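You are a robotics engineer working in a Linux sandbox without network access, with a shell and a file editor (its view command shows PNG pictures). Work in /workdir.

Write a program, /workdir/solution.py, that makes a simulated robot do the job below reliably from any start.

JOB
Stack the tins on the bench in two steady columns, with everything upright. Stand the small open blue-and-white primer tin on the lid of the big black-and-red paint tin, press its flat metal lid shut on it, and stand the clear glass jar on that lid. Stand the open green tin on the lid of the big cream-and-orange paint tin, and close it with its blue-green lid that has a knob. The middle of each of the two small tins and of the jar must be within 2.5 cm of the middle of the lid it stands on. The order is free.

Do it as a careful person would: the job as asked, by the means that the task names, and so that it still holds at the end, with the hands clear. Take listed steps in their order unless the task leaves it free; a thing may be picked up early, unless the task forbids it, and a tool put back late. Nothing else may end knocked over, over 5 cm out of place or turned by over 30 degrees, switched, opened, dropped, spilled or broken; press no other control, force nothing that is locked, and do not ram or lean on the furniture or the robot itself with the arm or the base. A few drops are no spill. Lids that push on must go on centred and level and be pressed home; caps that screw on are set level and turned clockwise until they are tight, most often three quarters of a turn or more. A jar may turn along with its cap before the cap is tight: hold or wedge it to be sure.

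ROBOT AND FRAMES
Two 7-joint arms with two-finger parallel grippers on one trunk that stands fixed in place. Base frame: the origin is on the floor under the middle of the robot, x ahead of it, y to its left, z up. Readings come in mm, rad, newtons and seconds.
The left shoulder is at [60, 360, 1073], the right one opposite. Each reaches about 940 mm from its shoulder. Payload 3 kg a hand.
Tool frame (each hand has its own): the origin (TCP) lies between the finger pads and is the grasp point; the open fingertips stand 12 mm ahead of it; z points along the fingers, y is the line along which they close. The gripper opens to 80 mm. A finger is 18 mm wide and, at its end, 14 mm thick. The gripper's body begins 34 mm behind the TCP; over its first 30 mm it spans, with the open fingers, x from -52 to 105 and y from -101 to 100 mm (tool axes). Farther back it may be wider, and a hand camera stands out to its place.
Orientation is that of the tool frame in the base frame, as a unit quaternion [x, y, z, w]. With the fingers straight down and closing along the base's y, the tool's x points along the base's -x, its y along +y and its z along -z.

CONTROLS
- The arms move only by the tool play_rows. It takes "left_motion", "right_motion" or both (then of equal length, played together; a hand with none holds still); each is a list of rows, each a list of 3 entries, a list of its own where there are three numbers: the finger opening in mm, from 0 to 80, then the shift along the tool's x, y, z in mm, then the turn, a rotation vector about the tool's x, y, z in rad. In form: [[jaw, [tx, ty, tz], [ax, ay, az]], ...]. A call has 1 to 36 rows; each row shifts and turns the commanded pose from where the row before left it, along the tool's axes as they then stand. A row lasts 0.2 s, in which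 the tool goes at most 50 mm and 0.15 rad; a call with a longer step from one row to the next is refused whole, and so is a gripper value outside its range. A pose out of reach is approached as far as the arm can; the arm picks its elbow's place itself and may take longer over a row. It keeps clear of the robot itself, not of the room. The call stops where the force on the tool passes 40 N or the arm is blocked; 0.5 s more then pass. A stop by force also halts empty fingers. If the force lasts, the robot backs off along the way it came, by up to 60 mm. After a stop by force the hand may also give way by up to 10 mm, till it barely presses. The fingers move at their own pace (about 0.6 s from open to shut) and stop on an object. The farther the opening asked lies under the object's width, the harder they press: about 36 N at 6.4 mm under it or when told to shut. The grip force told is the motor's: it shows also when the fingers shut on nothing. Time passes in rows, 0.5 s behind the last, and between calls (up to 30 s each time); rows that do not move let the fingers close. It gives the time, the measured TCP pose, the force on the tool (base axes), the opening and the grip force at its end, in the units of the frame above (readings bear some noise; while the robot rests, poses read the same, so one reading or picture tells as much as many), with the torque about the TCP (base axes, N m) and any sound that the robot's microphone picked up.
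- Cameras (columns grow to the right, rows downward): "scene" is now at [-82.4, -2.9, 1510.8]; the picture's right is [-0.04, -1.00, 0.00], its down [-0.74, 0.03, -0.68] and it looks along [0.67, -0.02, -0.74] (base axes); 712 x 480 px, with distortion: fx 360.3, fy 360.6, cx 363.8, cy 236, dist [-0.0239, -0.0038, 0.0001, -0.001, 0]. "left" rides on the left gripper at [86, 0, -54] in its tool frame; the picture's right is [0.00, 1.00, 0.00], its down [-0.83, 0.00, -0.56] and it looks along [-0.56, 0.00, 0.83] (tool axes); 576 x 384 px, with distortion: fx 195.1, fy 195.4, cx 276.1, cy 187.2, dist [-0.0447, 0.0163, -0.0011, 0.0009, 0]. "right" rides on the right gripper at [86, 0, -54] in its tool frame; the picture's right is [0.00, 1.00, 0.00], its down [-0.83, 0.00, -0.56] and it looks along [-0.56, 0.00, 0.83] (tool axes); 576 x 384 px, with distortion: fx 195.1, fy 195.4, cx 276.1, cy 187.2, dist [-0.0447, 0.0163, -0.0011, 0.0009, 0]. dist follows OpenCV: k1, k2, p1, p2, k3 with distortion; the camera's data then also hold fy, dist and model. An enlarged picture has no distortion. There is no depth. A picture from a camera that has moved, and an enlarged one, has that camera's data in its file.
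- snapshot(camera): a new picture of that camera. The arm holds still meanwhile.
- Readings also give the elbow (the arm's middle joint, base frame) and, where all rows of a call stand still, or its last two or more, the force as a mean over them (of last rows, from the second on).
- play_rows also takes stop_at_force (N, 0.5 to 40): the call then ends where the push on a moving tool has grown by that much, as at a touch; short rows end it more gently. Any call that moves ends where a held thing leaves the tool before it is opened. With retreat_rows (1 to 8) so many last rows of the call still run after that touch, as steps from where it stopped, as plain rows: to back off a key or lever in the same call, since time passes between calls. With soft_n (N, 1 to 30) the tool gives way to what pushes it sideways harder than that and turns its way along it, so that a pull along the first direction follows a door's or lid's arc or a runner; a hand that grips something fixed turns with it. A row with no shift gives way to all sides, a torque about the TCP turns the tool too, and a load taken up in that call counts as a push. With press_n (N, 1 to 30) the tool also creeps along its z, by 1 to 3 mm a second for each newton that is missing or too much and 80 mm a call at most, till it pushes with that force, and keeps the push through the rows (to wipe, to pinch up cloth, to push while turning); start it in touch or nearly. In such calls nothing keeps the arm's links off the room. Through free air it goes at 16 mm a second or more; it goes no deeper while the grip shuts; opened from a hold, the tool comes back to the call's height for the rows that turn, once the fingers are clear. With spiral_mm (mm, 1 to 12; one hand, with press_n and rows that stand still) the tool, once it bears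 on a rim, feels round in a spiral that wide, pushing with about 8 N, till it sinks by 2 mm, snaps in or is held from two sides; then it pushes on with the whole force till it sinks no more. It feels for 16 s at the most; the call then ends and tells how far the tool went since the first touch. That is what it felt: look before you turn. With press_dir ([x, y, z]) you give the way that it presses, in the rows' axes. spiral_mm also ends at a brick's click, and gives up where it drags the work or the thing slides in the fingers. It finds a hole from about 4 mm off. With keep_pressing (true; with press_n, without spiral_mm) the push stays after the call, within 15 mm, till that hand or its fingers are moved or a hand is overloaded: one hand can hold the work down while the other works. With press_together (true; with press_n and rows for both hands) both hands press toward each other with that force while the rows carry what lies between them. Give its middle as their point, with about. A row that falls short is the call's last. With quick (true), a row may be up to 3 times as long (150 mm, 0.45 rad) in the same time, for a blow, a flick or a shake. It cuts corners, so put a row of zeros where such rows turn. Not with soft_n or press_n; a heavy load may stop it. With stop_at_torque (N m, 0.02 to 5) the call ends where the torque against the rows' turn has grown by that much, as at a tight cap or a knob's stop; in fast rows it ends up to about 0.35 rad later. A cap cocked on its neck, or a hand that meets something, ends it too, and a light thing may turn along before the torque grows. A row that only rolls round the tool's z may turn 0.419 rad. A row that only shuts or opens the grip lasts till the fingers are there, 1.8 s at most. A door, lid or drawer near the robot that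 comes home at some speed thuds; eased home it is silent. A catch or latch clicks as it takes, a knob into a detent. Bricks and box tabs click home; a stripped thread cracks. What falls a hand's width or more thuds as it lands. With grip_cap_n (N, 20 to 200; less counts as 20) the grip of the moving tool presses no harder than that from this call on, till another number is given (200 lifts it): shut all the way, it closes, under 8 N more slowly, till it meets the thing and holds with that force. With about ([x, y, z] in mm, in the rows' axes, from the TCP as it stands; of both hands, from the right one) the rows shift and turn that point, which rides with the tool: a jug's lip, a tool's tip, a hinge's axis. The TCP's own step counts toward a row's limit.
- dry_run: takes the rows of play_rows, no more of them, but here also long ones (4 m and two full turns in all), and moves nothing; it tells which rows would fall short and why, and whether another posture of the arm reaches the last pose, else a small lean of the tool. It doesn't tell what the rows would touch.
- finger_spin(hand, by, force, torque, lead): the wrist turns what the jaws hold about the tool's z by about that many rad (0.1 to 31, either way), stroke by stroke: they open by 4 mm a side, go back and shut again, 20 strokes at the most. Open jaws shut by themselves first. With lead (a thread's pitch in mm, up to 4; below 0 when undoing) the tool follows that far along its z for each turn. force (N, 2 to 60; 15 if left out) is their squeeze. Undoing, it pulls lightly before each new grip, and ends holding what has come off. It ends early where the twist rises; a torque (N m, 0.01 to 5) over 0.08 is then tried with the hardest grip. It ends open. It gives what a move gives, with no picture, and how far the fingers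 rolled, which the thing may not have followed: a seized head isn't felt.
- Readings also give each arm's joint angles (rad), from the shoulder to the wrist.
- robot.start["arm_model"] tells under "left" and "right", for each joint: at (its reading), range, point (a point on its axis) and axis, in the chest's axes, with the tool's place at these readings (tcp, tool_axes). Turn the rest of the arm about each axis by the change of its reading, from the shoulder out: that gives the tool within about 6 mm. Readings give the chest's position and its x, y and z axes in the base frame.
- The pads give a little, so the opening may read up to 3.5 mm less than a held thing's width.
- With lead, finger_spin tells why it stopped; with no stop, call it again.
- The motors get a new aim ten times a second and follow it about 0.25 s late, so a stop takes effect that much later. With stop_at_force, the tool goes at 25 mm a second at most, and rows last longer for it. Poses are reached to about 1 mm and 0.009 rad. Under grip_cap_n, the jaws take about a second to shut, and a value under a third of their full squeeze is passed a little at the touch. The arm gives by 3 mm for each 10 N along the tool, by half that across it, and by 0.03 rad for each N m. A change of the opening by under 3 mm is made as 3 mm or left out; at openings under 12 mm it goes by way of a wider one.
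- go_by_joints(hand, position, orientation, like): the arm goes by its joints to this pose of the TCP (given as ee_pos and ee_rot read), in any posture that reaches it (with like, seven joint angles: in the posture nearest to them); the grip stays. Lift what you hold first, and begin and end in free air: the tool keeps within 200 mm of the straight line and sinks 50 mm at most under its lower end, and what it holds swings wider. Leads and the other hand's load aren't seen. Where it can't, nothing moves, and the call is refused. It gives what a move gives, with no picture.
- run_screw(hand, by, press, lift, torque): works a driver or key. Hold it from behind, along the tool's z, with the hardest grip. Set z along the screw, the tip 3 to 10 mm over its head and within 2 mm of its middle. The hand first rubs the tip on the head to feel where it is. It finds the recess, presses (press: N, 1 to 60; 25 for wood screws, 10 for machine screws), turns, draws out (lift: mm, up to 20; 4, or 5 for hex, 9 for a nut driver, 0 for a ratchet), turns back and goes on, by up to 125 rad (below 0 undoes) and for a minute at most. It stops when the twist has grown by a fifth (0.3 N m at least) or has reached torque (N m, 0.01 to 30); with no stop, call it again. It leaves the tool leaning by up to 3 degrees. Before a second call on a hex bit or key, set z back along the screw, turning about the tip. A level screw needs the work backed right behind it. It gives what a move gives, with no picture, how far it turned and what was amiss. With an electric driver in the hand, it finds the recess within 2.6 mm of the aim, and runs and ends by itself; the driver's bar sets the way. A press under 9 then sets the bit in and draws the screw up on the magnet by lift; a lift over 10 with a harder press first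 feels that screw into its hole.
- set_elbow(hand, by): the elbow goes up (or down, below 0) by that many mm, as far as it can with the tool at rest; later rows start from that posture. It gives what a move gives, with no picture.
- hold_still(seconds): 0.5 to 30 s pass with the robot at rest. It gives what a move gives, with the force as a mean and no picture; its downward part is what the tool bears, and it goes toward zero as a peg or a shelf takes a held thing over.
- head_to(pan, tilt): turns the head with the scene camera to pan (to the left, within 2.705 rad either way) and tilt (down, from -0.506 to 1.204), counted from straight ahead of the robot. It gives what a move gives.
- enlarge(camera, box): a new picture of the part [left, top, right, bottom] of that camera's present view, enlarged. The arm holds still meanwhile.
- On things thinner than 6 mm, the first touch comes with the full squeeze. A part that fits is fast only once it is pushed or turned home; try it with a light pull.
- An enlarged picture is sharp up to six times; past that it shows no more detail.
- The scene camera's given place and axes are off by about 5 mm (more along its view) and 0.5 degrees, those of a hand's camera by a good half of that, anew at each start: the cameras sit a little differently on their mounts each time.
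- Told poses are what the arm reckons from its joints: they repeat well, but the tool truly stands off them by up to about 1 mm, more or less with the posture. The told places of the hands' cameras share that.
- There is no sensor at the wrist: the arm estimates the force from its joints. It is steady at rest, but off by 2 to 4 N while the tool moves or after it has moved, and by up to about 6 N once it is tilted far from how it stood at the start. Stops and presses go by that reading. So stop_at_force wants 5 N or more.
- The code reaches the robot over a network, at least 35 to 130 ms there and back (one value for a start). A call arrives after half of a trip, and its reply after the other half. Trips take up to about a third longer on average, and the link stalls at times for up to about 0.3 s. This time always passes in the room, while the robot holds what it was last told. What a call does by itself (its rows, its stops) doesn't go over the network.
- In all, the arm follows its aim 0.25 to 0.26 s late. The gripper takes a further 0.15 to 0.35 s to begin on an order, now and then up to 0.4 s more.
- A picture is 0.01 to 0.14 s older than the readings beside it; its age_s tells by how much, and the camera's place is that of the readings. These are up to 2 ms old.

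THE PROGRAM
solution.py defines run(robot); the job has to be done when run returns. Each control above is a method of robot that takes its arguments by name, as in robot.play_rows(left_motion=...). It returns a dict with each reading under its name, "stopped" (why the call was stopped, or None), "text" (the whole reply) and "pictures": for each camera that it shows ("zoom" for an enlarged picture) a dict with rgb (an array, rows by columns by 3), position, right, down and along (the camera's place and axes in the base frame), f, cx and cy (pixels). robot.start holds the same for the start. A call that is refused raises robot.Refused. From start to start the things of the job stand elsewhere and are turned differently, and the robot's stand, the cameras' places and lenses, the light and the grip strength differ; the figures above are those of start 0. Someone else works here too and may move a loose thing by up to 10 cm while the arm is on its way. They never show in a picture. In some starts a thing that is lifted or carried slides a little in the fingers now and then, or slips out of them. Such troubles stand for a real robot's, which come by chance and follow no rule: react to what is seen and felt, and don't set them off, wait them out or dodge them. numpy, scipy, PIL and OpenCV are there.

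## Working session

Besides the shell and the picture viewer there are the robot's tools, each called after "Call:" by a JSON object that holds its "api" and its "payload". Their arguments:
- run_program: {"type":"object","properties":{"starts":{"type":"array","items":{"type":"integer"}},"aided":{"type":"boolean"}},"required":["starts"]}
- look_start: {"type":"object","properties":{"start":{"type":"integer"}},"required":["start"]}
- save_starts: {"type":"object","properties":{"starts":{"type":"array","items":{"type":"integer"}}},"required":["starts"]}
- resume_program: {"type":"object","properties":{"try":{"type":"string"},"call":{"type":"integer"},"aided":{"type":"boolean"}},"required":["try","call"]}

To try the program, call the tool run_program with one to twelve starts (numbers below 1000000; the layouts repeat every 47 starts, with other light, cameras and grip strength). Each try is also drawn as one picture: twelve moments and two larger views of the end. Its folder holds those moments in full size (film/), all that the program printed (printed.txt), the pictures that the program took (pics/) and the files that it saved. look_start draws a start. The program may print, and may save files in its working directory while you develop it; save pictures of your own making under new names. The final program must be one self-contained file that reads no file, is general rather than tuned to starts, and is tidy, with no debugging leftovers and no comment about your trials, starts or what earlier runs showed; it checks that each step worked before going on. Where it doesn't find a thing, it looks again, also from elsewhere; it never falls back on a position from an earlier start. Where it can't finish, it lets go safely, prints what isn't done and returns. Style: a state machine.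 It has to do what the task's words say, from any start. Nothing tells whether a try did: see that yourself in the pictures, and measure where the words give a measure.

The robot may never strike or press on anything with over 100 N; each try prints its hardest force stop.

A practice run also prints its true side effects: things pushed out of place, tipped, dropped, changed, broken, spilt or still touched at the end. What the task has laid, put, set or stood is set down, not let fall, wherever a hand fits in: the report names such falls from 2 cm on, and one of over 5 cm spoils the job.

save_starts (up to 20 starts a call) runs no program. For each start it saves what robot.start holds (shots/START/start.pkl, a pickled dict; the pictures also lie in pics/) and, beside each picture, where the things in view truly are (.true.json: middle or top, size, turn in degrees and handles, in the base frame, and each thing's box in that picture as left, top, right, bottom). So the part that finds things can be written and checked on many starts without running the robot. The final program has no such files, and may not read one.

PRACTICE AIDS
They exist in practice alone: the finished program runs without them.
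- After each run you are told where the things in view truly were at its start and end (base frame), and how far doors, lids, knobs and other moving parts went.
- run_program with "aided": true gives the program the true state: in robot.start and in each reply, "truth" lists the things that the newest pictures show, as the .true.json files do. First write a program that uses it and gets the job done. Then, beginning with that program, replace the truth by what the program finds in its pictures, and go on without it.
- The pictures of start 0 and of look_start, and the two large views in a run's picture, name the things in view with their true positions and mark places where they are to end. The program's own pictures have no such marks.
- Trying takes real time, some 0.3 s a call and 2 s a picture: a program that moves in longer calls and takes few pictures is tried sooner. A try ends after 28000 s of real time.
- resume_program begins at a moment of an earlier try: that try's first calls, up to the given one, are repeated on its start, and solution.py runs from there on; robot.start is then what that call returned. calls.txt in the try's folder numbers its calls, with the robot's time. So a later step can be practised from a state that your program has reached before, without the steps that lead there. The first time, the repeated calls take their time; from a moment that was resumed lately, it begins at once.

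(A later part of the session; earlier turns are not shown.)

```bash
cd /workdir && cat src/d_job.py
```

```text
# -------------------------------------------------------------------------- handling

class Grip(NamedTuple):
    """A way to hold a thing from above: by which arm, how tilted, and where from its foot."""
    arm: Arm
    tilt: float
    aside: float
    height: float

    def pose(self, foot, angle):
        rot = leaning(angle, self.tilt)
        return Pose(foot + self.aside * rot[:, 1] + self.height * UP, rot)


def lowest_tip(tilt):
    """The middle of the lowest edge of the fingertips at that tilt, in the tool's axes."""
    return np.array([9 * np.sign(tilt), 0, 12])


def crowding(gap, wanted=25.0):
    """A cost that grows as a gap gets narrower than wanted."""
    return 40 * max(0.0, 1 - gap / wanted) ** 2


def by_cost(options):
    """The second parts of (cost, choice) pairs, cheapest first."""
    return [choice for _, choice in sorted(options, key=lambda option: option[0])]


class Worker:
    """The skills that the steps of the job are made of."""

    HOVER_HEIGHT = BENCH_HEIGHT + 205     # keeps the hand above whatever stands on the bench
    APPROACH = 50.0                       # things are brought in so far above their seat
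    LOW_CARRY = 70.0                      # over the bench, where a thing hasn't far to fall
    LEVEL_POSTURE = np.array([-0.9, 0.3, 0.2, 2.7, 1.8, 1.4, -1.4])
    MIRROR = np.array([-1, 1, -1, 1, -1, 1, -1])

    def __init__(self, robot):
        self.link, self.world = Link(robot), World()
        self.arms = {side: Arm(self.link, side) for side in ("left", "right")}
        self.eyes = Eyes(self.link, self.arms, self.world)

    # Moving about

    def travel(self, arm, goal):
        """Go to the goal over the things, once the other arm is out of the way."""
        if goal is not arm.rest:
            self.make_way_for(arm)
        start = arm.pose
        for height in min(start.pos[2], goal.pos[2]) + np.arange(0, 520, 10):
            way = start.no_lower_than(height), goal.no_lower_than(height)
            swept = [arm.points(pose) for pose in way[0].toward(way[1], np.linspace(0, 1, 20))]
            if self.world.clearance(np.vstack(swept)) > 28:
                break
        stops = [*way, goal]
        stops = [pose for pose, last in zip(stops, [start, *stops])
                 if not (np.allclose(pose.pos, last.pos) and np.allclose(pose.rot, last.rot))]
        if not arm.reaches(*stops):
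            raise OutOfReach(f"the {arm.side} arm can't get to {goal.pos.round()}")
        arm.move(*stops)

    def make_way_for(self, arm):
        for other in self.arms.values():
            if other is not arm:
                self.park(other)

    def park(self, arm):
        if arm.is_level:
            arm.swing_to(arm.rest, arm.home_posture)
            arm.is_level = False
        elif np.linalg.norm(arm.pose.pos - arm.rest.pos) > 20:
            self.travel(arm, arm.rest)

    def stance(self, grip, foot, skip=()):
        """The cost and the pose of the roomiest way to turn that grip round a foot."""
        options = []
        for turn in range(-80, 81, 20):
            pose = grip.pose(foot, grip.arm.bearing(foot) + turn)
            cost = (crowding(self.world.clearance(pose.to_base(HAND_POINTS), skip))
                    + grip.arm.strain(pose) / 2 + grip.arm.strain(pose.raised(60)) / 2
                    + (turn / 50) ** 2 + ((grip.tilt - 8) / 18) ** 2)
            options.append((cost, pose))
        return min(options, key=lambda option: option[0])

    # Looking

    def hover(self, top, arms=None):
        """Bring a hand's camera over a point; gives the arm."""
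        height = max(110.0, self.HOVER_HEIGHT - top[2])
        options = []
        for arm, tilt in product(arms or self.arms.values(), (-10, 0, 10, 20, 30, 40)):
            back = 1.5 * tilt * direction(arm.bearing(top))
            cost, pose = self.stance(Grip(arm, tilt, 0, height), top - back)
            options.append((cost, (arm, pose)))
        arm, pose = by_cost(options)[0]
        while self.world.clearance(arm.points(pose)) < 30:
            pose = pose.raised(10)
        self.travel(arm, pose)
        return arm

    def measure(self, arm, name):
        """Place the thing anew, by the hand's camera or else the head's; gives how far off it was."""
        old = self.world.feet[name]
        for camera, span, leeway in ((arm.side, 28, 0.13), (arm.side, 130, 0.0), ("scene", 40, 0.0)):
            if self.eyes.sight(camera, name, old, span, leeway):
                return apart(old, self.world.feet[name])
        self.world.lose(name)
        raise Trouble(f"the {SHAPES[name].title} doesn't show where it was")

    def examine(self, name, arms=None):
        """Measure the thing from right above it; gives the arm."""
        for _ in range(3):
            arm = self.hover(self.world.top(name), arms)
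            if self.measure(arm, name) < 25:
                break
        return arm

    def check_support(self, arm):
        """Tells whether what the held thing goes on is still in its place; else finds it."""
        name = SUPPORT[arm.load.name]
        old = self.world.feet[name]
        view = self.eyes.whole(arm.side)
        if self.eyes.confirms(view, name):
            return True
        foot = self.eyes.match(view, name, old, 130)
        if foot is not None:
            self.world.feet[name] = foot
        elif not self.eyes.sight("scene", name, old, 130):
            raise Trouble(f"the {SHAPES[name].title} doesn't show where it was")
        return apart(old, self.world.feet[name]) < 8

    def check_wall_grip(self, arm):
        """Make sure that the thing whose wall is held stands on the expected side of the fingers."""
        name, pose, view = arm.load.name, arm.pose, self.eyes.whole(arm.side)
        feet = [pose.turned(pose.pos, UP, turn).to_base(arm.load.foot) for turn in range(-12, 348, 12)]
        scores = [view.fit(name, foot, 5)[0] for foot in feet]
        if max(scores[3:]) > max(scores[:3]) + 0.15:
            raise Trouble(f"the fingers hold the {SHAPES[name].title} by another side than they should")

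    # Taking and setting down from above

    def grips(self, name):
        """All ways to hold the thing: a tin or the jar by its wall, a lid by its knob."""
        ways = list(product(self.arms.values(), WALL_GRIP_DEPTHS))
        if name not in WALL_RADIUS:
            return [Grip(arm, tilt, 0, DOME_HEIGHT - leaning(0, tilt)[2] @ lowest_tip(tilt))
                    for arm, tilt in ways]
        return [Grip(arm, tilt, side * WALL_RADIUS[name], SHAPES[name].height - WALL_GRIP_DEPTHS[tilt])
                for arm, tilt in ways for side in (1, -1)]

    def choose_grip(self, name):
        """The best grip that reaches both the thing and its seat."""
        options = []
        for grip in self.grips(name):
            take_cost, take = self.stance(grip, self.world.feet[name], [name])
            put_cost, put = self.stance(grip, self.world.seat(name), [name, SUPPORT[name]])
            options.append((take_cost + put_cost, (grip, take, put)))
        for grip, take, put in by_cost(options)[:6]:
            above = put.raised(self.APPROACH + SKIRT_DEPTH)
            self.make_way_for(grip.arm)
            if grip.arm.reaches(take.raised(100), take, take.no_lower_than(above.pos[2]), above, put):
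                return grip
        raise Trouble(f"no arm can take the {SHAPES[name].title} to its place")

    def approach(self, grip, name):
        """Bring the open fingers to the thing, looking on the way; gives up if anything was moved."""
        arm, planned = grip.arm, dict(self.world.feet)
        pose = self.stance(grip, planned[name], [name])[1]
        above = pose.raised(100).no_lower_than(self.HOVER_HEIGHT)
        self.travel(arm, above)
        self.eyes.glance(arm.side)
        self.measure(arm, name)
        pose = pose.shifted(self.world.feet[name] - planned[name])
        if self.world.differs_from(planned):
            return False
        arm.creep(pose.raised(40))
        if not self.eyes.confirms(self.eyes.whole(arm.side), name):
            arm.move(above)
            if self.measure(arm, name) > 6:
                return False
            arm.creep(pose.raised(40))
        arm.creep(pose)
        return True

    def shut_on(self, arm, name):
        """Shut the fingers, and make sure by their gap that they hold the thing."""
        arm.set_jaw(0)
        if not HOLDS[name].least < arm.width < HOLDS[name].most:
            raise Trouble(f"the fingers shut to {arm.width} mm, not on the {SHAPES[name].title}")
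        arm.load = Load(name, arm.pose.to_tool(self.world.feet.pop(name)), arm.pose)
        self.world.lost.pop(name, None)

    def take(self, name):
        """Grip the thing from above, once its support is measured; gives the grip."""
        for _ in range(4):
            grip = self.choose_grip(name)
            self.examine(SUPPORT[name], [grip.arm])
            grip.arm.jaw = HOLDS[name].open
            if self.approach(grip, name):
                self.shut_on(grip.arm, name)
                return grip
        raise Trouble(f"the {SHAPES[name].title} doesn't stay in one place")

    def carry(self, grip):
        """Bring a thing that is held from above to its support, low over the bench where that is clear."""
        arm, support = grip.arm, SUPPORT[grip.arm.load.name]
        arm.move(arm.pose.raised(self.LOW_CARRY))
        goal = arm.pose.shifted(flat(self.world.top(support) - arm.pose.to_base(arm.load.foot)))
        way = list(takewhile(lambda pose: self.world.clearance(arm.points(pose)) > 35,
                             arm.pose.toward(goal, np.linspace(0.1, 1, 28))))
        if way and arm.reaches(way[-1]):
            arm.move(way[-1])
        return self.bring(arm, lambda top: self.stance(grip, top, [support])[1])

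    def bring(self, arm, pose_over):
        """Carry the held thing over its support; gives the pose at which they would touch."""
        support = SUPPORT[arm.load.name]
        for _ in range(3):
            pose = pose_over(self.world.top(support))
            self.travel(arm, pose.raised(self.APPROACH))
            if self.check_support(arm):
                return pose
        raise Trouble(f"the {SHAPES[support].title} doesn't stay in one place")

    @staticmethod
    def set_down(arm, pose):
        """Lower the held thing until it is borne; a touch well above the pose has to be felt twice."""
        is_borne = (all(arm.feel(pose.raised(7), force=7, stride=3) for _ in range(2))
                    or arm.feel(pose.raised(-9), force=5.5, stride=1))
        if not is_borne or arm.pose.pos[2] > pose.pos[2] + MOST_SAG + 12:
            raise Trouble(f"the {SHAPES[arm.load.name].title} isn't borne at the height of its seat")

    def let_go(self, arm, jaw, height):
        """Open the fingers on a thing that stands with its foot at that height."""
        load, arm.load = arm.load, None
        self.world.feet[load.name] = flat(arm.pose.to_base(load.foot)) + height * UP
        arm.set_jaw(jaw)

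    def stand(self, name):
        """Carry a tin or the jar by its wall and stand it on its support."""
        grip = self.take(name)
        arm = grip.arm
        self.check_wall_grip(arm)
        self.set_down(arm, self.carry(grip))
        self.let_go(arm, 32, self.world.seat(name)[2])
        arm.creep(arm.pose.raised(45))
        self.examine(name, [arm])
        if not self.world.is_seated(name):
            raise Trouble(f"the {SHAPES[name].title} stands off the middle")

    def hook_on(self, arm, on_rim):
        """Tip the knob lid, catch the tin's rim with its low side and level it, which centres it."""
        low_side = on_rim.rot[:, 1] * np.sign(on_rim.to_tool(arm.shoulder)[1] or 1)
        pivot = self.world.top("green") + SHAPES["green"].radius * low_side
        tipped = on_rim.turned(pivot, np.cross(UP, low_side), 14)
        dip = -SKIRT_DEPTH / 2 * UP
        arm.move(tipped.shifted(12 * low_side).raised(20))
        for pose, overhang in ((tipped, 12), (tipped, -1), (on_rim, -7), (on_rim, 0)):
            if arm.feel(pose.shifted(dip + overhang * low_side), force=7, stride=1.5):
                if pose is tipped:
                    arm.move(arm.pose.raised(12), on_rim.raised(8))
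                return

    def cap(self):
        """Carry the knob lid to the green tin and push it over the rim."""
        name = "knob lid"
        grip = self.take(name)
        arm = grip.arm
        self.hook_on(arm, self.carry(grip))
        for search in ({}, {"spiral_mm": 7}, {}):
            arm.press(15, [arm.pose] * 12, **search)
            if self.heard_shut():
                break
        else:
            raise Trouble("the lid with the knob doesn't go over the green tin")
        self.let_go(arm, HOLDS[name].open, self.world.seat(name)[2])
        arm.creep(arm.pose.raised(35))

    def heard_shut(self):
        """Has a lid snapped shut, and not popped open again, since the last one was noted?"""
        return self.link.lid_sound == "snap"

    # Working with the fingertips

    def fingertips_on(self, name, point, arm, tilts):
        """The pose that sets the lowest edge of the fingertips on a point of a lid."""
        grips = [Grip(arm, tilt, 0, 12) for tilt in tilts]
        stances = [self.stance(grip, point, [name, SUPPORT[name]]) for grip in grips]
        tilt, rot = by_cost((cost, (tilt, pose.rot)) for tilt, (cost, pose) in zip(tilts, stances))[0]
        return Pose(point - rot @ lowest_tip(tilt), rot)

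    def slide(self, arm, name, shift):
        """Slide the lid that lies under the fingertips; it lags a little behind them."""
        arm.press(6, [arm.pose] * 6)
        shares = np.linspace(0, 1, int(np.linalg.norm(shift) / 4) + 3)
        arm.press(6, arm.pose.toward(arm.pose.shifted(shift), shares))
        self.world.feet[name] = self.world.feet[name] + 0.8 * shift

    def press_shut(self, name):
        """Press on the middle of a lid that lies on its tin; if it doesn't snap, centre it and press again."""
        arm = self.examine(name)
        pose = self.fingertips_on(name, self.world.top(name), arm, (0, 15, 25))
        arm.jaw = 0.0
        self.travel(arm, pose.raised(40))
        arm.feel(pose.raised(3))
        arm.press(26, [arm.pose] * 14)
        if not self.heard_shut():
            arm.move(arm.pose.raised(6))
            self.slide(arm, name, flat(self.world.seat(name) - self.world.feet[name]))
            arm.press(26, [arm.pose] * 14)
        arm.move(arm.pose.raised(45))
        if not self.heard_shut():
            raise Trouble(f"the {SHAPES[name].title} didn't snap shut")
        self.world.note_shut(name)
        self.link.lid_sound = None

    # The flat lid

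    def drag(self, arm, shift):
        """Slide the flat lid a little way under the fingertips, then measure it again."""
        name = "flat lid"
        pose = self.fingertips_on(name, self.world.top(name) - 0.25 * shift, arm, (0,))
        arm.jaw = 30.0
        arm.move(pose.no_lower_than(arm.pose.pos[2]))
        arm.creep(pose.raised(4))
        self.slide(arm, name, shift)
        arm.move(arm.pose.raised(85))
        self.measure(arm, name)

    def pinches(self, lid, edge):
        """(cost, (arm, side, pose)) for the ways to pinch the flat lid where it juts over the edge."""
        name, options = "flat lid", []
        for arm, side, swing in product(self.arms.values(), (1, -1), range(25, 80, 5)):
            angle = arm.bearing(lid) + side * swing
            spoke = edge.angle + np.clip(angle - edge.angle, -25, 25)
            skew = np.radians(abs(angle - spoke))
            radius = SHAPES[name].radius - PINCH_DEPTH + 12 * np.cos(skew) + 9 * np.sin(skew)
            pose = Pose(lid - radius * direction(spoke) + 1.7 * UP, level(angle, side * UP))
            laid = self.laying_pose(arm, side, pose.to_tool(lid), self.world.seat(name))
            body = pose.to_base(HAND_POINTS[HAND_POINTS[:, 2] <= -34])
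            drawn_back = pose.shifted(-30 * direction(angle))
            cost = (crowding(-edge.inset(body).max(), 15) + crowding(self.world.clearance(body, [name]))
                    + crowding(trunk_clearance(drawn_back.to_base(HAND_POINTS), arm.shoulder))
                    + crowding(self.world.clearance(laid.to_base(HAND_POINTS), [SUPPORT[name]]))
                    + sum(map(arm.strain, (pose, pose.no_lower_than(arm.shoulder[2]), laid)))
                    + ((swing - 32) / 20) ** 2 + 4 * skew ** 2 + 3 * (side == arm.outward))
            options.append((cost, (arm, side, pose)))
        return options

    @staticmethod
    def laying_pose(arm, side, held_at, top):
        """The pose that lays the pinched lid on the tin's rim, the lower finger just outside it."""
        rot = level(arm.bearing(top) + side * 43, side * UP)
        to_lid = rot @ held_at
        return Pose(top - to_lid - (PINCH_DEPTH + 4) * direction(heading(to_lid)), rot)

    def slide_to_edge(self):
        """Drag the flat lid until it juts over the bench's front edge; gives that edge."""
        name = "flat lid"
        arm = self.examine(name)
        edge = find_edge(self.eyes.glance(arm.side), self.world.feet[name])
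        if edge is None:
            arm = self.hover(self.world.feet[name] - 90 * direction(heading(self.world.feet[name])), [arm])
            edge = find_edge(self.eyes.whole(arm.side), self.world.feet[name])
        if edge is None:
            raise Trouble("the bench's edge doesn't show")
        lid = self.world.feet[name]
        nearest = lid - (edge.inset(lid) - LID_INSET) * direction(edge.angle)
        spots = [nearest + along * direction(edge.angle + 90) for along in range(-120, 121, 40)]
        goal = min(spots, key=lambda spot: apart(spot, nearest) / 8
                   + min(cost for cost, _ in self.pinches(spot, edge)))
        for _ in range(9):
            lid = self.world.feet[name]
            if edge.inset(lid) < LID_INSET + 3 and apart(lid, goal) < 25:
                return edge
            self.drag(arm, (goal - lid) * min(1.0, 65 / apart(goal, lid)))
        raise Trouble("the flat lid doesn't slide to the bench's edge")

    def pinch(self, edge):
        """Take the flat lid by the part that juts over the edge; gives the arm and its side."""
        name, tried = "flat lid", None
        for arm, side, pose in by_cost(self.pinches(self.world.feet[name], edge))[:6]:
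            before = pose.shifted(-30 * pose.rot[:, 2])
            if (arm, side) != tried:
                tried = arm, side
                for each in self.arms.values():
                    self.park(each)
                arm.is_level, arm.jaw = True, HOLDS[name].open
                arm.swing_to(before.raised(130), self.LEVEL_POSTURE * (self.MIRROR if side == arm.outward else 1))
            laid = self.laying_pose(arm, side, pose.to_tool(self.world.feet[name]), self.world.seat(name))
            above = laid.raised(self.APPROACH + 25)
            if arm.reaches(before, pose, pose.no_lower_than(above.pos[2]), above, laid):
                arm.move(before.raised(130))
                arm.creep(before)
                arm.feel(pose, force=7)
                self.shut_on(arm, name)
                return arm, side
        raise Trouble("no arm can pinch the flat lid")

    def lay(self, edge):
        """Lay the flat lid on the primer tin, and push it flush with the tin's wall."""
        name, tin = "flat lid", "primer"
        arm, side = self.pinch(edge)
        arm.move(arm.pose.raised(25))
        self.set_down(arm, self.bring(arm, lambda top: self.laying_pose(arm, side, arm.load.foot, top)))
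        self.let_go(arm, 24, self.world.seat(name)[2])
        arm.move(arm.pose.shifted(-50 * arm.pose.rot[:, 2]))

        rim, angle = self.world.top(tin), heading(self.world.top(tin) - self.world.feet[name])
        angle = heading(arm.pose.rot[:, 2]) + np.clip(angle - heading(arm.pose.rot[:, 2]), -15, 15)
        arm.jaw = 64.0
        touching = np.sqrt(SHAPES[tin].radius ** 2 - (arm.jaw / 2) ** 2) + 12
        flush = Pose(rim - touching * direction(angle), level(angle, direction(angle - 90)))
        arm.move(flush.shifted(-60 * direction(angle)), flush.shifted(-30 * direction(angle)))
        arm.feel(flush.shifted(3 * direction(angle)), force=6, stride=2)
        self.world.feet[name] = rim
        arm.move(flush.shifted(-40 * direction(angle)), flush.shifted(-70 * direction(angle)).raised(130))
        self.park(arm)

    # After trouble

    def free_hand(self, arm):
        """Put back what the hand holds, open it and take it out of the way."""
        if arm.load:
            place = arm.load.taken_at
            height = place.to_base(arm.load.foot)[2]
            if np.linalg.norm(arm.pose.pos - place.pos) > 5:
                self.travel(arm, place.raised(self.APPROACH))
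                arm.feel(place.raised(-5), force=6, stride=1.5)
            self.let_go(arm, arm.width + 25, height)
        elif arm.jaw == 0:
            arm.set_jaw(min(arm.width + 25, 80))
        if arm.is_level:
            arm.move(arm.pose.shifted(-30 * arm.pose.rot[:, 2]))
            arm.move(arm.pose.raised(130))
        self.park(arm)


def trunk_clearance(points, shoulder):
    """The least gap between the points and the robot's own deck and shoulder."""
    deck = np.max([points[:, 0] - 160, abs(points[:, 1]) - 500, points[:, 2] - 740], axis=0)
    return min(deck.min(), np.linalg.norm(flat(points - shoulder), axis=1).min() - 110)


# --------------------------------------------------------------------------- the job

class State(Enum):
    SURVEY = auto()
    CALIBRATE = auto()
    STAND_PRIMER = auto()
    SLIDE_FLAT_LID = auto()
    LAY_FLAT_LID = auto()
    PRESS_FLAT_LID = auto()
    STAND_GREEN = auto()
    CAP_GREEN = auto()
    PRESS_KNOB_LID = auto()
    STAND_JAR = auto()
    RECOVER = auto()
    FINISH = auto()
    DONE = auto()


class Job:
    """The state machine: each state has a method of its name that gives the next state."""

    MOST_TRIES = 6
    MOST_RECOVERIES = 18
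    SUBJECT = {State.STAND_PRIMER: "primer", State.SLIDE_FLAT_LID: "flat lid",
               State.LAY_FLAT_LID: "flat lid", State.PRESS_FLAT_LID: "flat lid",
               State.STAND_GREEN: "green", State.CAP_GREEN: "knob lid",
               State.PRESS_KNOB_LID: "knob lid", State.STAND_JAR: "jar"}

    def __init__(self, robot):
        self.worker = Worker(robot)
        self.world, self.eyes, self.arms = self.worker.world, self.worker.eyes, self.worker.arms
        self.tries = Counter()
        self.handled = []
        self.edge = None

    def run(self):
        state = State.SURVEY
        while state is not State.DONE:
            self.tries[state] += 1
            if state in self.SUBJECT:
                self.handled.append(self.SUBJECT[state])
            try:
                state = getattr(self, state.name.lower())()
            except Trouble as trouble:
                print(f"{state.name}: {trouble}")
                state = State.RECOVER if self.tries[State.RECOVER] < self.MOST_RECOVERIES else State.FINISH

    def next_step(self):
        """The first step that is still to be done and can be tried."""
        world = self.world
        due = {
            State.CALIBRATE: not self.tries[State.CALIBRATE],
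            State.STAND_PRIMER: not world.is_seated("primer") and not world.is_up("flat lid"),
            State.SLIDE_FLAT_LID: world.is_seated("primer") and not world.is_up("flat lid"),
            State.PRESS_FLAT_LID: world.is_up("flat lid") and "flat lid" not in world.shut,
            State.STAND_GREEN: not world.is_seated("green") and not world.is_up("knob lid"),
            State.CAP_GREEN: world.is_seated("green") and not world.is_up("knob lid"),
            State.PRESS_KNOB_LID: world.is_up("knob lid") and "knob lid" not in world.shut,
            State.STAND_JAR: "flat lid" in world.shut and not world.is_seated("jar"),
        }
        for state, is_due in due.items():
            name = self.SUBJECT.get(state)
            at_hand = name is None or {name, SUPPORT[name]} <= set(world.feet)
            if is_due and at_hand and self.tries[state] < self.MOST_TRIES:
                return state
        return State.FINISH

    def missing(self):
        return [name for name in SHAPES if name not in self.world.feet]

    def search(self, camera, views, grid, names):
        """Look closely at the places of the grid where the views suggest the named things."""
        for name in names:
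            places = [place for place in likely_places(views, name, grid) if self.world.can_stand(name, place)]
            for place in places[:3]:
                if self.eyes.sight(camera, name, place, 35):
                    break

    def searches(self):
        """Search for the missing things in ever more ways, pausing after each."""
        ahead = np.array([550.0, 0.0, BENCH_HEIGHT])
        is_start = self.tries[State.SURVEY] == 1
        views = [view for view, _ in self.eyes.latest.values()] if is_start else [self.eyes.whole("scene")]
        solid = [name for name in self.missing() if not SHAPES[name].glass]
        yield self.search("scene", views, square_grid(ahead, 1000, 2.5)[:, 180:-180], solid)

        middle = np.mean([flat(foot) for foot in self.world.feet.values()] or [flat(ahead)], axis=0)
        across = direction(heading(middle) + 90)
        spots = [middle + side * across + BENCH_HEIGHT * UP for side in (0, -280, 280, -560, 560)]
        for spot in spots[:3]:
            view = self.eyes.enlarged("scene", spot, 260, 110)
            yield self.search("scene", [view], square_grid(spot, 320, 1.1), self.missing())

        for name, support in SUPPORT.items():
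            if name in self.missing() and name in self.handled and support in self.world.feet:
                seat = self.world.seat(name)
                arm = self.worker.hover(seat + SHAPES[name].height * UP)
                yield self.eyes.sight(arm.side, name, seat, 60)

        for spot in spots:
            arm = self.worker.hover(spot - 60 * direction(heading(middle)) + 190 * UP)
            view = self.eyes.whole(arm.side)
            yield self.search(arm.side, [view], square_grid(spot, 320, 1.2), self.missing())

    def survey(self):
        """Find the things that have no known place, looking from elsewhere as long as one is missing."""
        for _ in self.searches():
            if set(self.missing()) <= {"timer"}:
                break
        self.eyes.sort_lookalikes()
        return self.next_step()

    def calibrate(self):
        """Let each hand's camera see one thing from several sides, then reconcile all cameras."""
        for arm in self.arms.values():
            near = [name for name in ("flat lid", "primer", "green", "knob lid")
                    if name in self.world.feet and 330 < apart(self.world.feet[name], arm.shoulder) < 720]
            if near:
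                name = near[0]
                for turn, tilt, back, rise in ((0, 15, 70, 0), (-80, 0, 0, 0), (0, -10, 0, 40), (80, 0, 0, 0)):
                    top = self.world.top(name)
                    angle = arm.bearing(top) + turn
                    pose = Pose(top + 130 * UP - back * direction(angle), leaning(angle, tilt))
                    with suppress(OutOfReach):
                        self.worker.travel(arm, pose.no_lower_than(Worker.HOVER_HEIGHT).raised(rise))
                        self.eyes.glance(arm.side)
        self.eyes.calibrate()
        return self.next_step()

    def stand_primer(self):
        self.worker.stand("primer")
        return self.next_step()

    def slide_flat_lid(self):
        self.edge = self.worker.slide_to_edge()
        return State.LAY_FLAT_LID

    def lay_flat_lid(self):
        self.worker.lay(self.edge)
        return self.next_step()

    def press_flat_lid(self):
        self.worker.press_shut("flat lid")
        return self.next_step()

    def stand_green(self):
        self.worker.stand("green")
        return self.next_step()

    def cap_green(self):
        self.worker.cap()
        return self.next_step()

    def press_knob_lid(self):
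        self.worker.press_shut("knob lid")
        return self.next_step()

    def stand_jar(self):
        self.worker.stand("jar")
        return self.next_step()

    def recover(self):
        """Free the hands, then look anew for the thing that was handled last."""
        for arm in self.arms.values():
            self.worker.free_hand(arm)
        if self.handled:
            self.world.lose(self.handled[-1])
        return State.SURVEY

    def finish(self):
        """Take the hands clear and say what isn't done."""
        for arm in self.arms.values():
            try:
                self.worker.free_hand(arm)
            except Trouble as trouble:
                print(f"FINISH: {trouble}")
        for name, support in SUPPORT.items():
            if not self.world.is_seated(name):
                print(f"Not done: the {SHAPES[name].title} isn't in place on the {SHAPES[support].title}.")
            elif name.endswith("lid") and name not in self.world.shut:
                print(f"Not done: the {SHAPES[name].title} isn't pressed shut.")
        return State.DONE


def run(robot):
    Job(robot).run()
```

Call:
{"api": "resume_program", "payload": {"try": "022_start44", "call": 176, "aided": true}}

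```text
start 44: the program ran to its end; ended at 327 s after 10 calls; force stops 0; side effects: none; picture: runs/025_start44/film.png
truly, at the start (base frame, mm): primer tin middle [635.0, 499.0, 820.0], turned -114.0 degrees; lid middle [721.0, 138.0, 921.0], turned -176.0 degrees; lid middle [600.0, 350.0, 764.0], turned -90.0 degrees; brush jar middle [615.0, -132.0, 817.0], turned 23.0 degrees; spacer tin middle [607.0, -277.0, 829.0], turned 8.0 degrees; lid middle [780.0, -150.0, 921.0], turned -90.0 degrees; lid middle [620.0, -450.0, 784.0], turned -90.0 degrees; emulsion tin middle [780.0, -150.0, 840.0], turned -90.0 degrees; dial middle [580.0, 110.0, 810.0], turned to 0.0 degrees (shut 0.0, open 355.0)
truly, at the end (base frame, mm): primer tin middle [723.0, 138.0, 981.0], turned -145.0 degrees; lid middle [721.0, 138.0, 921.0], turned -176.0 degrees; lid middle [723.0, 138.0, 1042.0], turned -110.0 degrees; brush jar middle [615.0, -132.0, 817.0], turned 23.0 degrees; spacer tin middle [779.0, -148.0, 990.0], turned -3.0 degrees; lid middle [780.0, -150.0, 921.0], turned -90.0 degrees; lid middle [779.0, -148.0, 1067.0], turned -65.0 degrees; emulsion tin middle [780.0, -150.0, 840.0], turned -90.0 degrees; masonry paint tin middle [721.0, 138.0, 840.0], turned -176.0 degrees; tan rag middle [863.0, -364.0, 765.0], its own corners [[888.0, -272.0, 769.0], [809.0, -395.0, 763.0], [890.0, -452.0, 767.0], [810.0, -332.0, 763.0]], 62% lying open; filling spatula middle [946.0, 67.0, 788.0], turned 113.0 degrees; filler paddle middle [1134.0, -89.0, 809.0], turned -160.0 degrees; mortar paddle middle [1111.0, -59.0, 804.0], turned -176.0 degrees; dial middle [580.0, 110.0, 810.0], turned to 0.0 degrees (shut 0.0, open 355.0); bucket trowel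 middle [1072.0, -304.0, 816.0], turned 161.0 degrees
truly, parts that move: dial turns from 0 (shut) to 355 (open) degrees: 0 at the start, 0 to 0 on the way, 0 at the end; fixings drawer slides from 0 (shut) to 330 (open) mm: 0 at the start, 0 to 0 on the way, 0 at the end; safety drawer slides from 0 (shut) to 330 (open) mm: 0 at the start, 0 to 0 on the way, 0 at the end; tiling drawer slides from 0 (shut) to 330 (open) mm: 0 at the start, 0 to 0 on the way, 0 at the end
start [ 778.9 -148.4 1085. ] [-2.3, -0.2, 15.0] 20.2 ['heard: snap'] [([779.0, -148.0, 990.0], 0), ([779.0, -148.0, 1066.0], 0)]
up [ 778.9 -149.1 1095.9] [0.2, -0.5, -1.0] 20.2 ['heard: pop'] [([779.0, -148.0, 990.0], 0), ([779.0, -149.0, 1077.0], 0)]
held [ 778.9 -149.1 1096. ] [-0.1, -0.4, -1.0] 20.2 [] [([779.0, -148.0, 990.0], 0), ([779.0, -149.0, 1077.0], 0)]
shake 10 [ 778.9 -149.  1096.3] [-0.3, -0.3, 1.2] 20.2 [] [([779.0, -148.0, 990.0], 0), ([779.0, -149.0, 1077.0], 0)]
shake 25 [ 778.9 -149.1 1095.9] [0.0, 0.8, 1.3] 20.2 [] [([779.0, -148.0, 990.0], 0), ([779.0, -149.0, 1077.0], 0)]
shake 45 [ 778.8 -149.2 1097.1] [-1.0, -1.4, -0.3] 20.2 [] [([779.0, -148.0, 990.0], 0), ([779.0, -149.0, 1078.0], 0)]
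shake 70 [ 778.8 -149.2 1095.9] [-0.9, -0.7, -0.2] 20.2 [] [([779.0, -148.0, 990.0], 0), ([779.0, -149.0, 1077.0], 0)]
down [ 778.8 -148.2 1086.2] [0.0, 0.5, 2.8] 20.2 [] [([779.0, -148.0, 990.0], 0), ([779.0, -148.0, 1067.0], 0)]
empty [ 778.7 -148.3 1104.7] [-0.1, -0.9, 0.2] 50.2 [] [([779.0, -148.0, 990.0], 0), ([779.0, -148.0, 1067.0], 0)]
```

```bash
cd /workdir; cat dev.py x_fault2.py ed.py rs.py st.sh; ls runs | grep 024; for d in runs/024_*; do echo == $d; grep -v '^ ' $d/printed.txt | head -20 | cut -c1-200; done
```

```text
# ======================= dev only =======================
import resource, pickle, time, traceback
np.set_printoptions(precision=1, suppress=True, linewidth=200)
TRUTH = {}
DATA = []
def log(*a):
    with open('log.txt', 'a') as f: print(*a, file=f)
def _truth(things):
    big = []
    for t in things or []:
        if 'size' not in t: continue
        n = t['name']; k = {'primer tin': 'primer', 'brush jar': 'jar', 'spacer tin': 'green', 'setting timer': 'timer'}.get(n)
        if n == 'lid':
            if sorted(t['size'])[1] > 135 and 'handles' not in t:
                if not any(apart(np.array(b['centre']), np.array(t['centre'])) < 20 for b in big): big.append(t)
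            else: k = 'knob lid' if 'handles' in t else 'flat lid'
        if k: _set(k, t)
    if 'black' not in TRUTH and len(big) == 2:
        big.sort(key=lambda t: -t['centre'][1]); TRUTH['black'], TRUTH['cream'] = big
    elif 'black' in TRUTH:
        for t in big: _set(min(('black', 'cream'), key=lambda k: apart(np.array(TRUTH[k]['centre']), np.array(t['centre']))), t)
def _set(k, t):
    if k in TRUTH and (np.linalg.norm(np.subtract(t['centre'], TRUTH[k]['centre'])) > 1.5 or abs(t['tilt'] - TRUTH[k]['tilt']) > 1):
        log('        TRUE', k, TRUTH[k]['centre'], '->', t['centre'], 'tilt', t['tilt'], t['foot_top_z'])
    TRUTH[k] = t
def _err(name, foot):
    return (foot[:2] - TRUTH[name]['centre'][:2]) if name in TRUTH else None
_N = [0]
_call = Link.call
def call(self, control, **a):
    r = _call(self, control, **a); _N[0] += 1
    h = a.get('hand') or ('left' if 'left_motion' in a else 'right' if 'right_motion' in a else None)
    extra = [l for l in r['text'].split('\n') if l.startswith('heard')]
    if control == 'dry_run':
        if 'every row' not in r['text']: log('    #%d dry' % _N[0], r['text'][:200])
    elif h:
        opts = {k: v for k, v in a.items() if k in ('stop_at_force', 'press_n', 'spiral_mm')}
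        log('    #%d %.1f' % (_N[0], r['time_s']), h[0], control[:4], len(a.get(h + '_motion', [])), opts or '', r[h + '_ee_pos'], 'F', r[h + '_force'], 'T', r[h + '_ft_torque'], 'w', r[h + '_width'], r[h + '_grasp_force'], 'q', np.array(r[h + '_joint angles']), (r['stopped'] or '')[:90], *extra)
    _truth(r.get('truth'))
    return r
Link.call = call
_view = Eyes.view
def view(self, camera, picture):
    v = _view(self, camera, picture); v.idx = len(DATA)
    p = dict(picture); p['rgb'] = None
    DATA.append(dict(n=_N[0], camera=camera, pic=p, offset=self.offsets[camera], bodies=v.bodies, truth=dict(TRUTH), pose=tuple(self.carrier(camera)), by=[f.name for f in traceback.extract_stack()[-9:-1]], finds=[]))
    return v
Eyes.view = view
_find = View.find
def find(self, name, near, span):
    r = _find(self, name, near, span); DATA[self.idx]['finds'].append((name, near, span))
    by = [f.name for f in traceback.extract_stack()[-4:-1]]
    log('      #%d find' % _N[0], by[1], self.camera, name, span, 'pitch %.2f' % self.pitch(near), ' '.join('%.2f' % s for s, _ in r), r[0][1] if r else None, 'err', _err(name, r[0][1]) if r else None)
    return r
View.find = find
_fit = View.fit
def fit(self, name, foot, span, **k):
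    r = _fit(self, name, foot, span, **k)
    if k: log('      #%d fit' % _N[0], name, '%.2f' % r[0], r[1] - foot, 'err', _err(name, r[1]))
    return r
View.fit = fit
_edge = find_edge
def find_edge(view, lid):
    e = _edge(view, lid); log('      EDGE', e, e and e.inset(lid)); return e
def _wrap(name):
    f = getattr(Job, name)
    def g(self):
        log('STATE', name, '#%d' % _N[0], 't=%.0f' % self.worker.link.readings['time_s'], 'rss=%d' % (resource.getrusage(0).ru_maxrss // 1024), 'sys=%.0f' % resource.getrusage(0).ru_stime, 'cpu %.0f' % time.process_time())
        try: r = f(self)
        except Trouble as t:
            log('TROUBLE', name, t); raise
        log('  world', ' '.join('%s%s' % (k, _err(k, v) if k in TRUTH else v) for k, v in self.world.feet.items()))
        if name == 'calibrate': log('  offsets', {k: np.r_[v[:3], v[3:] * 1000] for k, v in self.eyes.offsets.items()})
        return r
    setattr(Job, name, g)
for _s in State:
    if _s is not State.DONE: _wrap(_s.name.lower())
_choose = Worker.choose_grip
def choose(self, name):
    g = _choose(self, name); log('  GRIP', name, g.arm.side, g[1:]); return g
Worker.choose_grip = choose
_run = run
def run(robot):
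    _truth(robot.start.get('truth'))
    try: _run(robot)
    except Exception:
        log(traceback.format_exc()); raise
    finally: pickle.dump(DATA, open('data.pkl', 'wb'))

# faults on the first attempt of each step
ONCE = set()
RNG = [None]
def once(k):
    if k in ONCE: return False
    ONCE.add(k); return True
_bring = Worker.bring
def bring(self, arm, pose_over):
    name = arm.load.name
    pose = _bring(self, arm, pose_over)
    if name != 'flat lid' and once(name):
        d = {'knob lid': 6, 'jar': 20}.get(name, 23) * direction(RNG[0].uniform(0, 360))
        log('FAULT', name, d)
        pose = pose.shifted(d); arm.move(pose.raised(50))
    return pose
Worker.bring = bring
_shut = Worker.shut_on
def shut_on(self, arm, name):
    if name == 'flat lid' and once(name):
        arm.move(arm.pose.shifted(-25 * arm.pose.rot[:, 2]))
    _shut(self, arm, name)
Worker.shut_on = shut_on
_run2 = run
def run(robot):
    RNG[0] = np.random.default_rng(int(abs(robot.start["left_ee_pos"][0]) * 10))
    _run2(robot)
class Ed:
    def __init__(s,f): s.f='/workdir/src/'+f; s.s=open(s.f).read()
    def r(s,a,b,n=1):
        assert s.s.count(a)==n or n is None and a in s.s,(s.s.count(a),a); s.s=s.s.replace(a,b); return s
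    def span(s,a,b,new):
        assert s.s.count(a)==1,(s.s.count(a),a); i=s.s.index(a); j=s.s.index(b,i+1); s.s=s.s[:i]+new+s.s[j:]; return s
    def w(s): open(s.f,'w').write(s.s)
# one-line summaries of dev runs
import sys,glob,re,pickle,numpy as np
for run in sorted(glob.glob('runs/%s_*'%sys.argv[1]),key=lambda r:int(r.split('start')[1])):
    L=open(run+'/log.txt').read().split('\n')
    tr=[l[8:] for l in L if l.startswith('TROUBLE')]+['CRASH '+L[-3] for l in L if l.startswith('Traceback')]
    t=[l for l in L if l.startswith('STATE')][-1].split()
    print(run[5:],*t[3:],'snaps',sum('heard: snap' in l or ', snap' in l for l in L),'spiral' if any('spiral' in l for l in L) else '',set(re.findall(r'heard: (\w+)','\n'.join(L)))-{'snap'} or '','grips',sum('GRIP' in l for l in L),'maxtilt',max([0]+[int(x) for x in re.findall(r'TRUE.* tilt (\d+)','\n'.join(L))]),'|',' ; '.join(tr)[:400])
#!/bin/bash
# st.sh RUN STATE NTH [width]: the log of one state
awk -v s=$2 -v n=$3 '/^STATE/{if($2==s)k++; p=($2==s&&k==n)} p' runs/$1/log.txt | grep -v "^  world" | sed "s/ T \[[^]]*\]//; s/ q \[[^]]*\]//; s/\(TRUE [a-z ]*\) \[.*->/\1/; s/'stop_at_force'/saf/; s/stopped in row \([0-9]*\) (.* hand): /STOP\1 /; s/^ *//" | cut -c1-${4:-130}
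024_start2
024_start28
024_start30
024_start34
024_start43
024_start7
== runs/024_start2
STAND_PRIMER: the primer tin stands off the middle
LAY_FLAT_LID: the fingers shut to 0.0 mm, not on the flat metal lid
SLIDE_FLAT_LID: the flat metal lid doesn't show where it was
PRESS_FLAT_LID: the flat metal lid didn't snap shut
PRESS_FLAT_LID: the flat metal lid didn't snap shut
PRESS_FLAT_LID: the flat metal lid didn't snap shut
PRESS_FLAT_LID: the flat metal lid didn't snap shut
PRESS_FLAT_LID: the flat metal lid didn't snap shut
PRESS_FLAT_LID: the flat metal lid didn't snap shut
STAND_GREEN: the green tin stands off the middle
Not done: the flat metal lid isn't pressed shut.
Not done: the glass jar isn't in place on the flat metal lid.
== runs/024_start28
STAND_PRIMER: the primer tin stands off the middle
LAY_FLAT_LID: the fingers shut to 0.0 mm, not on the flat metal lid
SLIDE_FLAT_LID: the flat metal lid doesn't show where it was
PRESS_FLAT_LID: the flat metal lid didn't snap shut
PRESS_FLAT_LID: the flat metal lid didn't snap shut
PRESS_FLAT_LID: the flat metal lid didn't snap shut
PRESS_FLAT_LID: the flat metal lid didn't snap shut
PRESS_FLAT_LID: the flat metal lid didn't snap shut
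PRESS_FLAT_LID: the flat metal lid didn't snap shut
STAND_GREEN: the green tin stands off the middle
CAP_GREEN: the lid with the knob left the fingers
Not done: the flat metal lid isn't pressed shut.
Not done: the glass jar isn't in place on the flat metal lid.
Not done: the lid with the knob isn't in place on the green tin.
== runs/024_start30
STAND_PRIMER: the primer tin stands off the middle
STAND_PRIMER: the primer tin left the fingers
STAND_PRIMER: the primer tin left the fingers
STAND_GREEN: the green tin stands off the middle
STAND_GREEN: the cream-and-orange paint tin doesn't show where it was
Not done: the primer tin isn't in place on the black-and-red paint tin.
Not done: the flat metal lid isn't in place on the primer tin.
Not done: the glass jar isn't in place on the flat metal lid.
Not done: the green tin isn't in place on the cream-and-orange paint tin.
Not done: the lid with the knob isn't in place on the green tin.
== runs/024_start34
STAND_PRIMER: the primer tin left the fingers
STAND_PRIMER: the primer tin stands off the middle
LAY_FLAT_LID: the fingers shut to 0.0 mm, not on the flat metal lid
STAND_GREEN: the green tin stands off the middle
STAND_JAR: the glass jar stands off the middle
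Not done: the glass jar isn't in place on the flat metal lid.
== runs/024_start43
STAND_PRIMER: the primer tin stands off the middle
LAY_FLAT_LID: the fingers shut to 0.0 mm, not on the flat metal lid
STAND_GREEN: the green tin stands off the middle
== runs/024_start7
STAND_PRIMER: the primer tin stands off the middle
STAND_PRIMER: the primer tin left the fingers
LAY_FLAT_LID: the fingers shut to 0.0 mm, not on the flat metal lid
SLIDE_FLAT_LID: the flat metal lid doesn't show where it was
PRESS_FLAT_LID: the flat metal lid didn't snap shut
PRESS_FLAT_LID: the flat metal lid didn't snap shut
PRESS_FLAT_LID: the flat metal lid didn't snap shut
PRESS_FLAT_LID: the flat metal lid didn't snap shut
PRESS_FLAT_LID: the flat metal lid didn't snap shut
PRESS_FLAT_LID: the flat metal lid didn't snap shut
STAND_GREEN: the green tin stands off the middle
Not done: the flat metal lid isn't pressed shut.
Not done: the glass jar isn't in place on the flat metal lid.
```

```bash
cd /workdir && awk '/^STATE stand_jar/{p=1} p' runs/024_start34/log.txt | grep -v "^    #" | cut -c1-190 | head -60; echo; grep -n "searches.* flat lid" runs/024_*/log.txt | cut -c1-160 | head -8; echo; grep -h "measure.*flat lid.*10[0-9][0-9]\. *\]" runs/01[5-8]_*/log.txt | awk '{print $10}' | sort -n | tr '\n' ' '
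```

```text
STATE stand_jar #336 t=500 rss=206 sys=1 cpu 25
  GRIP jar left (24, 35.5, 95.0)
      #343 find sight left flat lid 28 pitch 0.51 0.90 0.90 0.14 0.12 0.11 [ 763.3  101.1 1040. ] err [0.3 1.1]
      #346 find glance left jar 30 pitch 1.06 0.29 0.29 0.10 0.08 0.01 [ 558.8 -183.   762. ] err [-3.2  2. ]
      #347 find sight left jar 28 pitch 0.71 0.29 0.29 0.10 0.06 0.00 [ 561.2 -184.8  762. ] err [-0.8  0.2]
      #349 fit jar 0.24 [0.  0.8 0. ] err [-0.8  1. ]
      #351 find sight left jar 28 pitch 0.71 0.28 0.28 0.05 0.03 0.02 [ 560.8 -182.6  762. ] err [-1.2  2.4]
        TRUE jar [562.0, -185.0, 817.0] -> [564.0, -186.0, 817.0] tilt 0 [762.0, 872.0]
        TRUE jar [564.0, -186.0, 817.0] -> [564.0, -186.0, 886.0] tilt 0 [831.0, 942.0]
        TRUE jar [564.0, -186.0, 886.0] -> [563.0, -185.0, 1146.0] tilt 0 [1090.0, 1201.0]
        TRUE jar [563.0, -185.0, 1146.0] -> [766.0, 102.0, 1146.0] tilt 1 [1091.0, 1202.0]
      #360 fit flat lid 0.77 [-0.9  0.4  0. ] err [-0.6  1.5]
FAULT jar [ 8.5 18.1  0. ]
        TRUE jar [766.0, 102.0, 1146.0] -> [775.0, 120.0, 1148.0] tilt 0 [1092.0, 1203.0]
        TRUE jar [775.0, 120.0, 1148.0] -> [774.0, 120.0, 1105.0] tilt 1 [1049.0, 1160.0]
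        TRUE jar [774.0, 120.0, 1105.0] -> [774.0, 120.0, 1099.0] tilt 0 [1043.0, 1154.0]
      #369 find sight left jar 28 pitch 0.64 0.27 0.23 0.21 0.20 0.11 [ 776.4  121.4 1043.5] err [2.4 0.4]
TROUBLE stand_jar the glass jar stands off the middle
STATE recover #369 t=557 rss=206 sys=1 cpu 26
  world black[0.6 0.6] cream[-0.9 -1.2] timer[-0.6 -1.4] primer[-0.7  1.7] flat lid[0.3 1.1] green[ 0.9 -0.5] knob lid[ 0.9 -0.5]
STATE survey #372 t=564 rss=206 sys=1 cpu 26
      #375 find sight scene jar 35 pitch 0.64 0.09 0.04 0.04 0.02 0.02 [637.9 110.7 762. ] err [-136.1  -10.3]
      #376 find sight scene jar 35 pitch 0.79 0.00 0.00 0.00 0.00 0.00 [966.4 131.8 762. ] err [192.4  10.8]
      #377 find sight scene jar 35 pitch 0.77 0.00 0.00 0.00 0.00 0.00 [921.5 104.7 762. ] err [147.5 -16.3]
      #379 find sight scene jar 35 pitch 0.64 0.05 0.05 0.03 0.02 0.02 [639.2  69.4 762. ] err [-134.8  -51.6]
      #380 find sight scene jar 35 pitch 0.73 0.14 0.10 0.10 0.07 0.00 [856.9 -20.5 762. ] err [  82.9 -141.5]
      #381 find sight scene jar 35 pitch 0.72 0.02 0.02 0.01 0.01 0.01 [ 801.1 -264.8  762. ] err [  27.1 -385.8]
      #383 find sight scene jar 35 pitch 0.64 0.05 0.05 0.02 0.02 0.02 [640.2  67.4 762. ] err [-133.8  -53.6]
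      #384 find sight scene jar 35 pitch 0.79 0.00 0.00 0.00 0.00 0.00 [966.3 131.1 762. ] err [192.3  10.1]
      #385 find sight scene jar 35 pitch 0.73 0.11 0.10 0.09 0.03 0.00 [842.9 -17.6 762. ] err [  68.9 -138.6]
      #388 find sight left jar 60 pitch 0.64 0.33 0.21 0.21 0.13 0.09 [ 776.   122.6 1043.5] err [2.  1.6]
      #392 find sight left jar 35 pitch 0.59 0.18 0.18 0.13 0.04 0.00 [867.4 -15.7 762. ] err [  93.4 -136.7]
      #393 find sight left jar 35 pitch 0.62 0.02 0.02 0.02 0.01 0.01 [ 783.4 -240.7  762. ] err [   9.4 -361.7]
      #394 find sight left jar 35 pitch 0.66 0.06 0.05 0.04 0.03 0.03 [622.   91.7 762. ] err [-152.   -29.3]
      #400 find sight right jar 35 pitch 0.66 0.12 0.07 0.05 0.00 0.00 [689.6 -26.4 762. ] err [ -84.4 -147.4]
      #401 find sight right jar 35 pitch 0.66 0.04 0.02 0.01 0.00 [ 704.  -163.2  762. ] err [ -70.  -284.2]
      #402 find sight right jar 35 pitch 0.62 0.02 0.02 0.00 0.00 0.00 [825.1  61.  762. ] err [ 51.1 -60. ]
      #408 find sight left jar 35 pitch 0.67 0.05 0.04 0.04 0.04 0.04 [688.7 158.4 762. ] err [-85.3  37.4]
      #409 find sight left jar 35 pitch 0.68 0.04 0.04 0.03 0.02 0.01 [686.7 580.  762. ] err [-87.3 459. ]
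      #410 find sight left jar 35 pitch 0.64 0.03 0.02 0.02 0.01 0.01 [753.8 391.6 762. ] err [-20.2 270.6]
      #416 find sight right jar 35 pitch 0.70 0.04 0.04 0.01 [ 710.6 -241.5  762. ] err [ -63.4 -362.5]
      #417 find sight right jar 35 pitch 0.64 0.02 0.02 0.02 0.01 0.01 [ 769.8 -787.5  762. ] err [  -4.2 -908.5]
      #418 find sight right jar 35 pitch 0.68 0.03 0.02 0.02 0.02 0.02 [ 633.9 -805.3  762. ] err [-140.1 -926.3]
      #424 find sight left jar 35 pitch 0.67 0.07 0.05 0.04 0.03 0.03 [612.5 736.1 762. ] err [-161.5  615.1]
      #425 find sight left jar 35 pitch 0.65 0.03 0.03 0.02 0.02 0.01 [672.7 804.7 762. ] err [-101.3  683.7]
      #426 find sight left jar 35 pitch 0.63 0.03 0.02 0.02 0.01 0.01 [870.3 462.7 762. ] err [ 96.3 341.7]
  world black[0.6 0.6] cream[-0.9 -1.2] timer[-0.6 -1.4] primer[-0.7  1.7] flat lid[0.3 1.1] green[ 0.9 -0.5] knob lid[ 0.9 -0.5]
STATE finish #426 t=611 rss=206 sys=1 cpu 30
  world black[0.6 0.6] cream[-0.9 -1.2] timer[-0.6 -1.4] primer[-0.7  1.7] flat lid[0.3 1.1] green[ 0.9 -0.5] knob lid[ 0.9 -0.5]
```

```bash
cd /workdir && grep -h EDGE runs/01[4-8]_*/log.txt runs/02[0-4]_*/log.txt | awk '{print $NF}' | xargs printf "%.0f " ; echo; grep -h "find.*flat lid 60 " runs/024_*/log.txt | cut -c1-150 | head; grep -h "find.*flat lid 28 .*1040" runs/01[5-8]_*/log.txt | awk '{print $10}' | sort -n | tr '\n' ' '
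```

```text
81 82 81 79 80 80 81 81 80 80 81 81 80 79 81 79 79 80 81 81 81 81 80 81 81 79 80 81 80 80 80 80 80 81 80 80 80 81 80 80 79 80 81 81 81 80 81 82 80 81 81 80 80 80 82 69 80 75 80 45 80 28 81 72 
      #190 find sight left flat lid 60 pitch 0.51 0.54 0.54 0.19 0.15 0.13 [ 800.4  103.3 1040. ] err [506.4  79.3]
      #225 find sight left flat lid 60 pitch 0.51 0.55 0.55 0.19 0.18 0.16 [ 800.6  104.1 1040. ] err [506.6  80.1]
      #260 find sight left flat lid 60 pitch 0.51 0.54 0.54 0.16 0.13 0.10 [ 800.3  102.7 1040. ] err [506.3  78.7]
      #295 find sight left flat lid 60 pitch 0.51 0.54 0.54 0.50 0.19 0.16 [ 799.7  103.2 1040. ] err [505.7  79.2]
      #330 find sight left flat lid 60 pitch 0.51 0.53 0.53 0.50 0.19 0.16 [ 800.1  103.  1040. ] err [506.1  79. ]
      #365 find sight left flat lid 60 pitch 0.51 0.54 0.54 0.49 0.15 0.10 [ 800.2  102.6 1040. ] err [506.2  78.6]
      #400 find sight left flat lid 60 pitch 0.50 0.56 0.56 0.19 0.16 0.10 [ 800.8  103.7 1040. ] err [506.8  79.7]
      #179 find sight left flat lid 60 pitch 0.55 0.56 0.56 0.20 0.16 0.12 [ 734.1  102.4 1040. ] err [ 225.1 -244.6]
      #214 find sight left flat lid 60 pitch 0.55 0.56 0.56 0.21 0.13 0.09 [ 734.1  102.4 1040. ] err [ 225.1 -244.6]
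      #249 find sight left flat lid 60 pitch 0.55 0.56 0.56 0.20 0.15 0.09 [ 734.5  102.6 1040. ] err [ 225.5 -244.4]
0.80 0.80 0.82 0.82 0.83 0.84 0.84 0.84 0.84 0.85 0.85 0.86 0.87 0.87 0.88 0.88 0.89 0.89 0.89 0.89 0.89 0.90 0.90 0.90 0.90 0.90 0.90 0.90 0.91 0.91 0.91 0.91 0.91 0.91 0.91 0.91 0.91 0.91 0.91 0.91 0.91 0.91 0.91 0.91 0.91 0.91 0.91 0.92 0.92 0.92 0.92 0.92 0.92 0.92 0.92 0.92 0.92 0.92 0.92 0.93 0.93 0.93 0.93 0.93 0.93 0.93 0.93 0.94 0.94 0.94 0.94 0.94 0.94 0.94 0.94 0.94 0.95 
```

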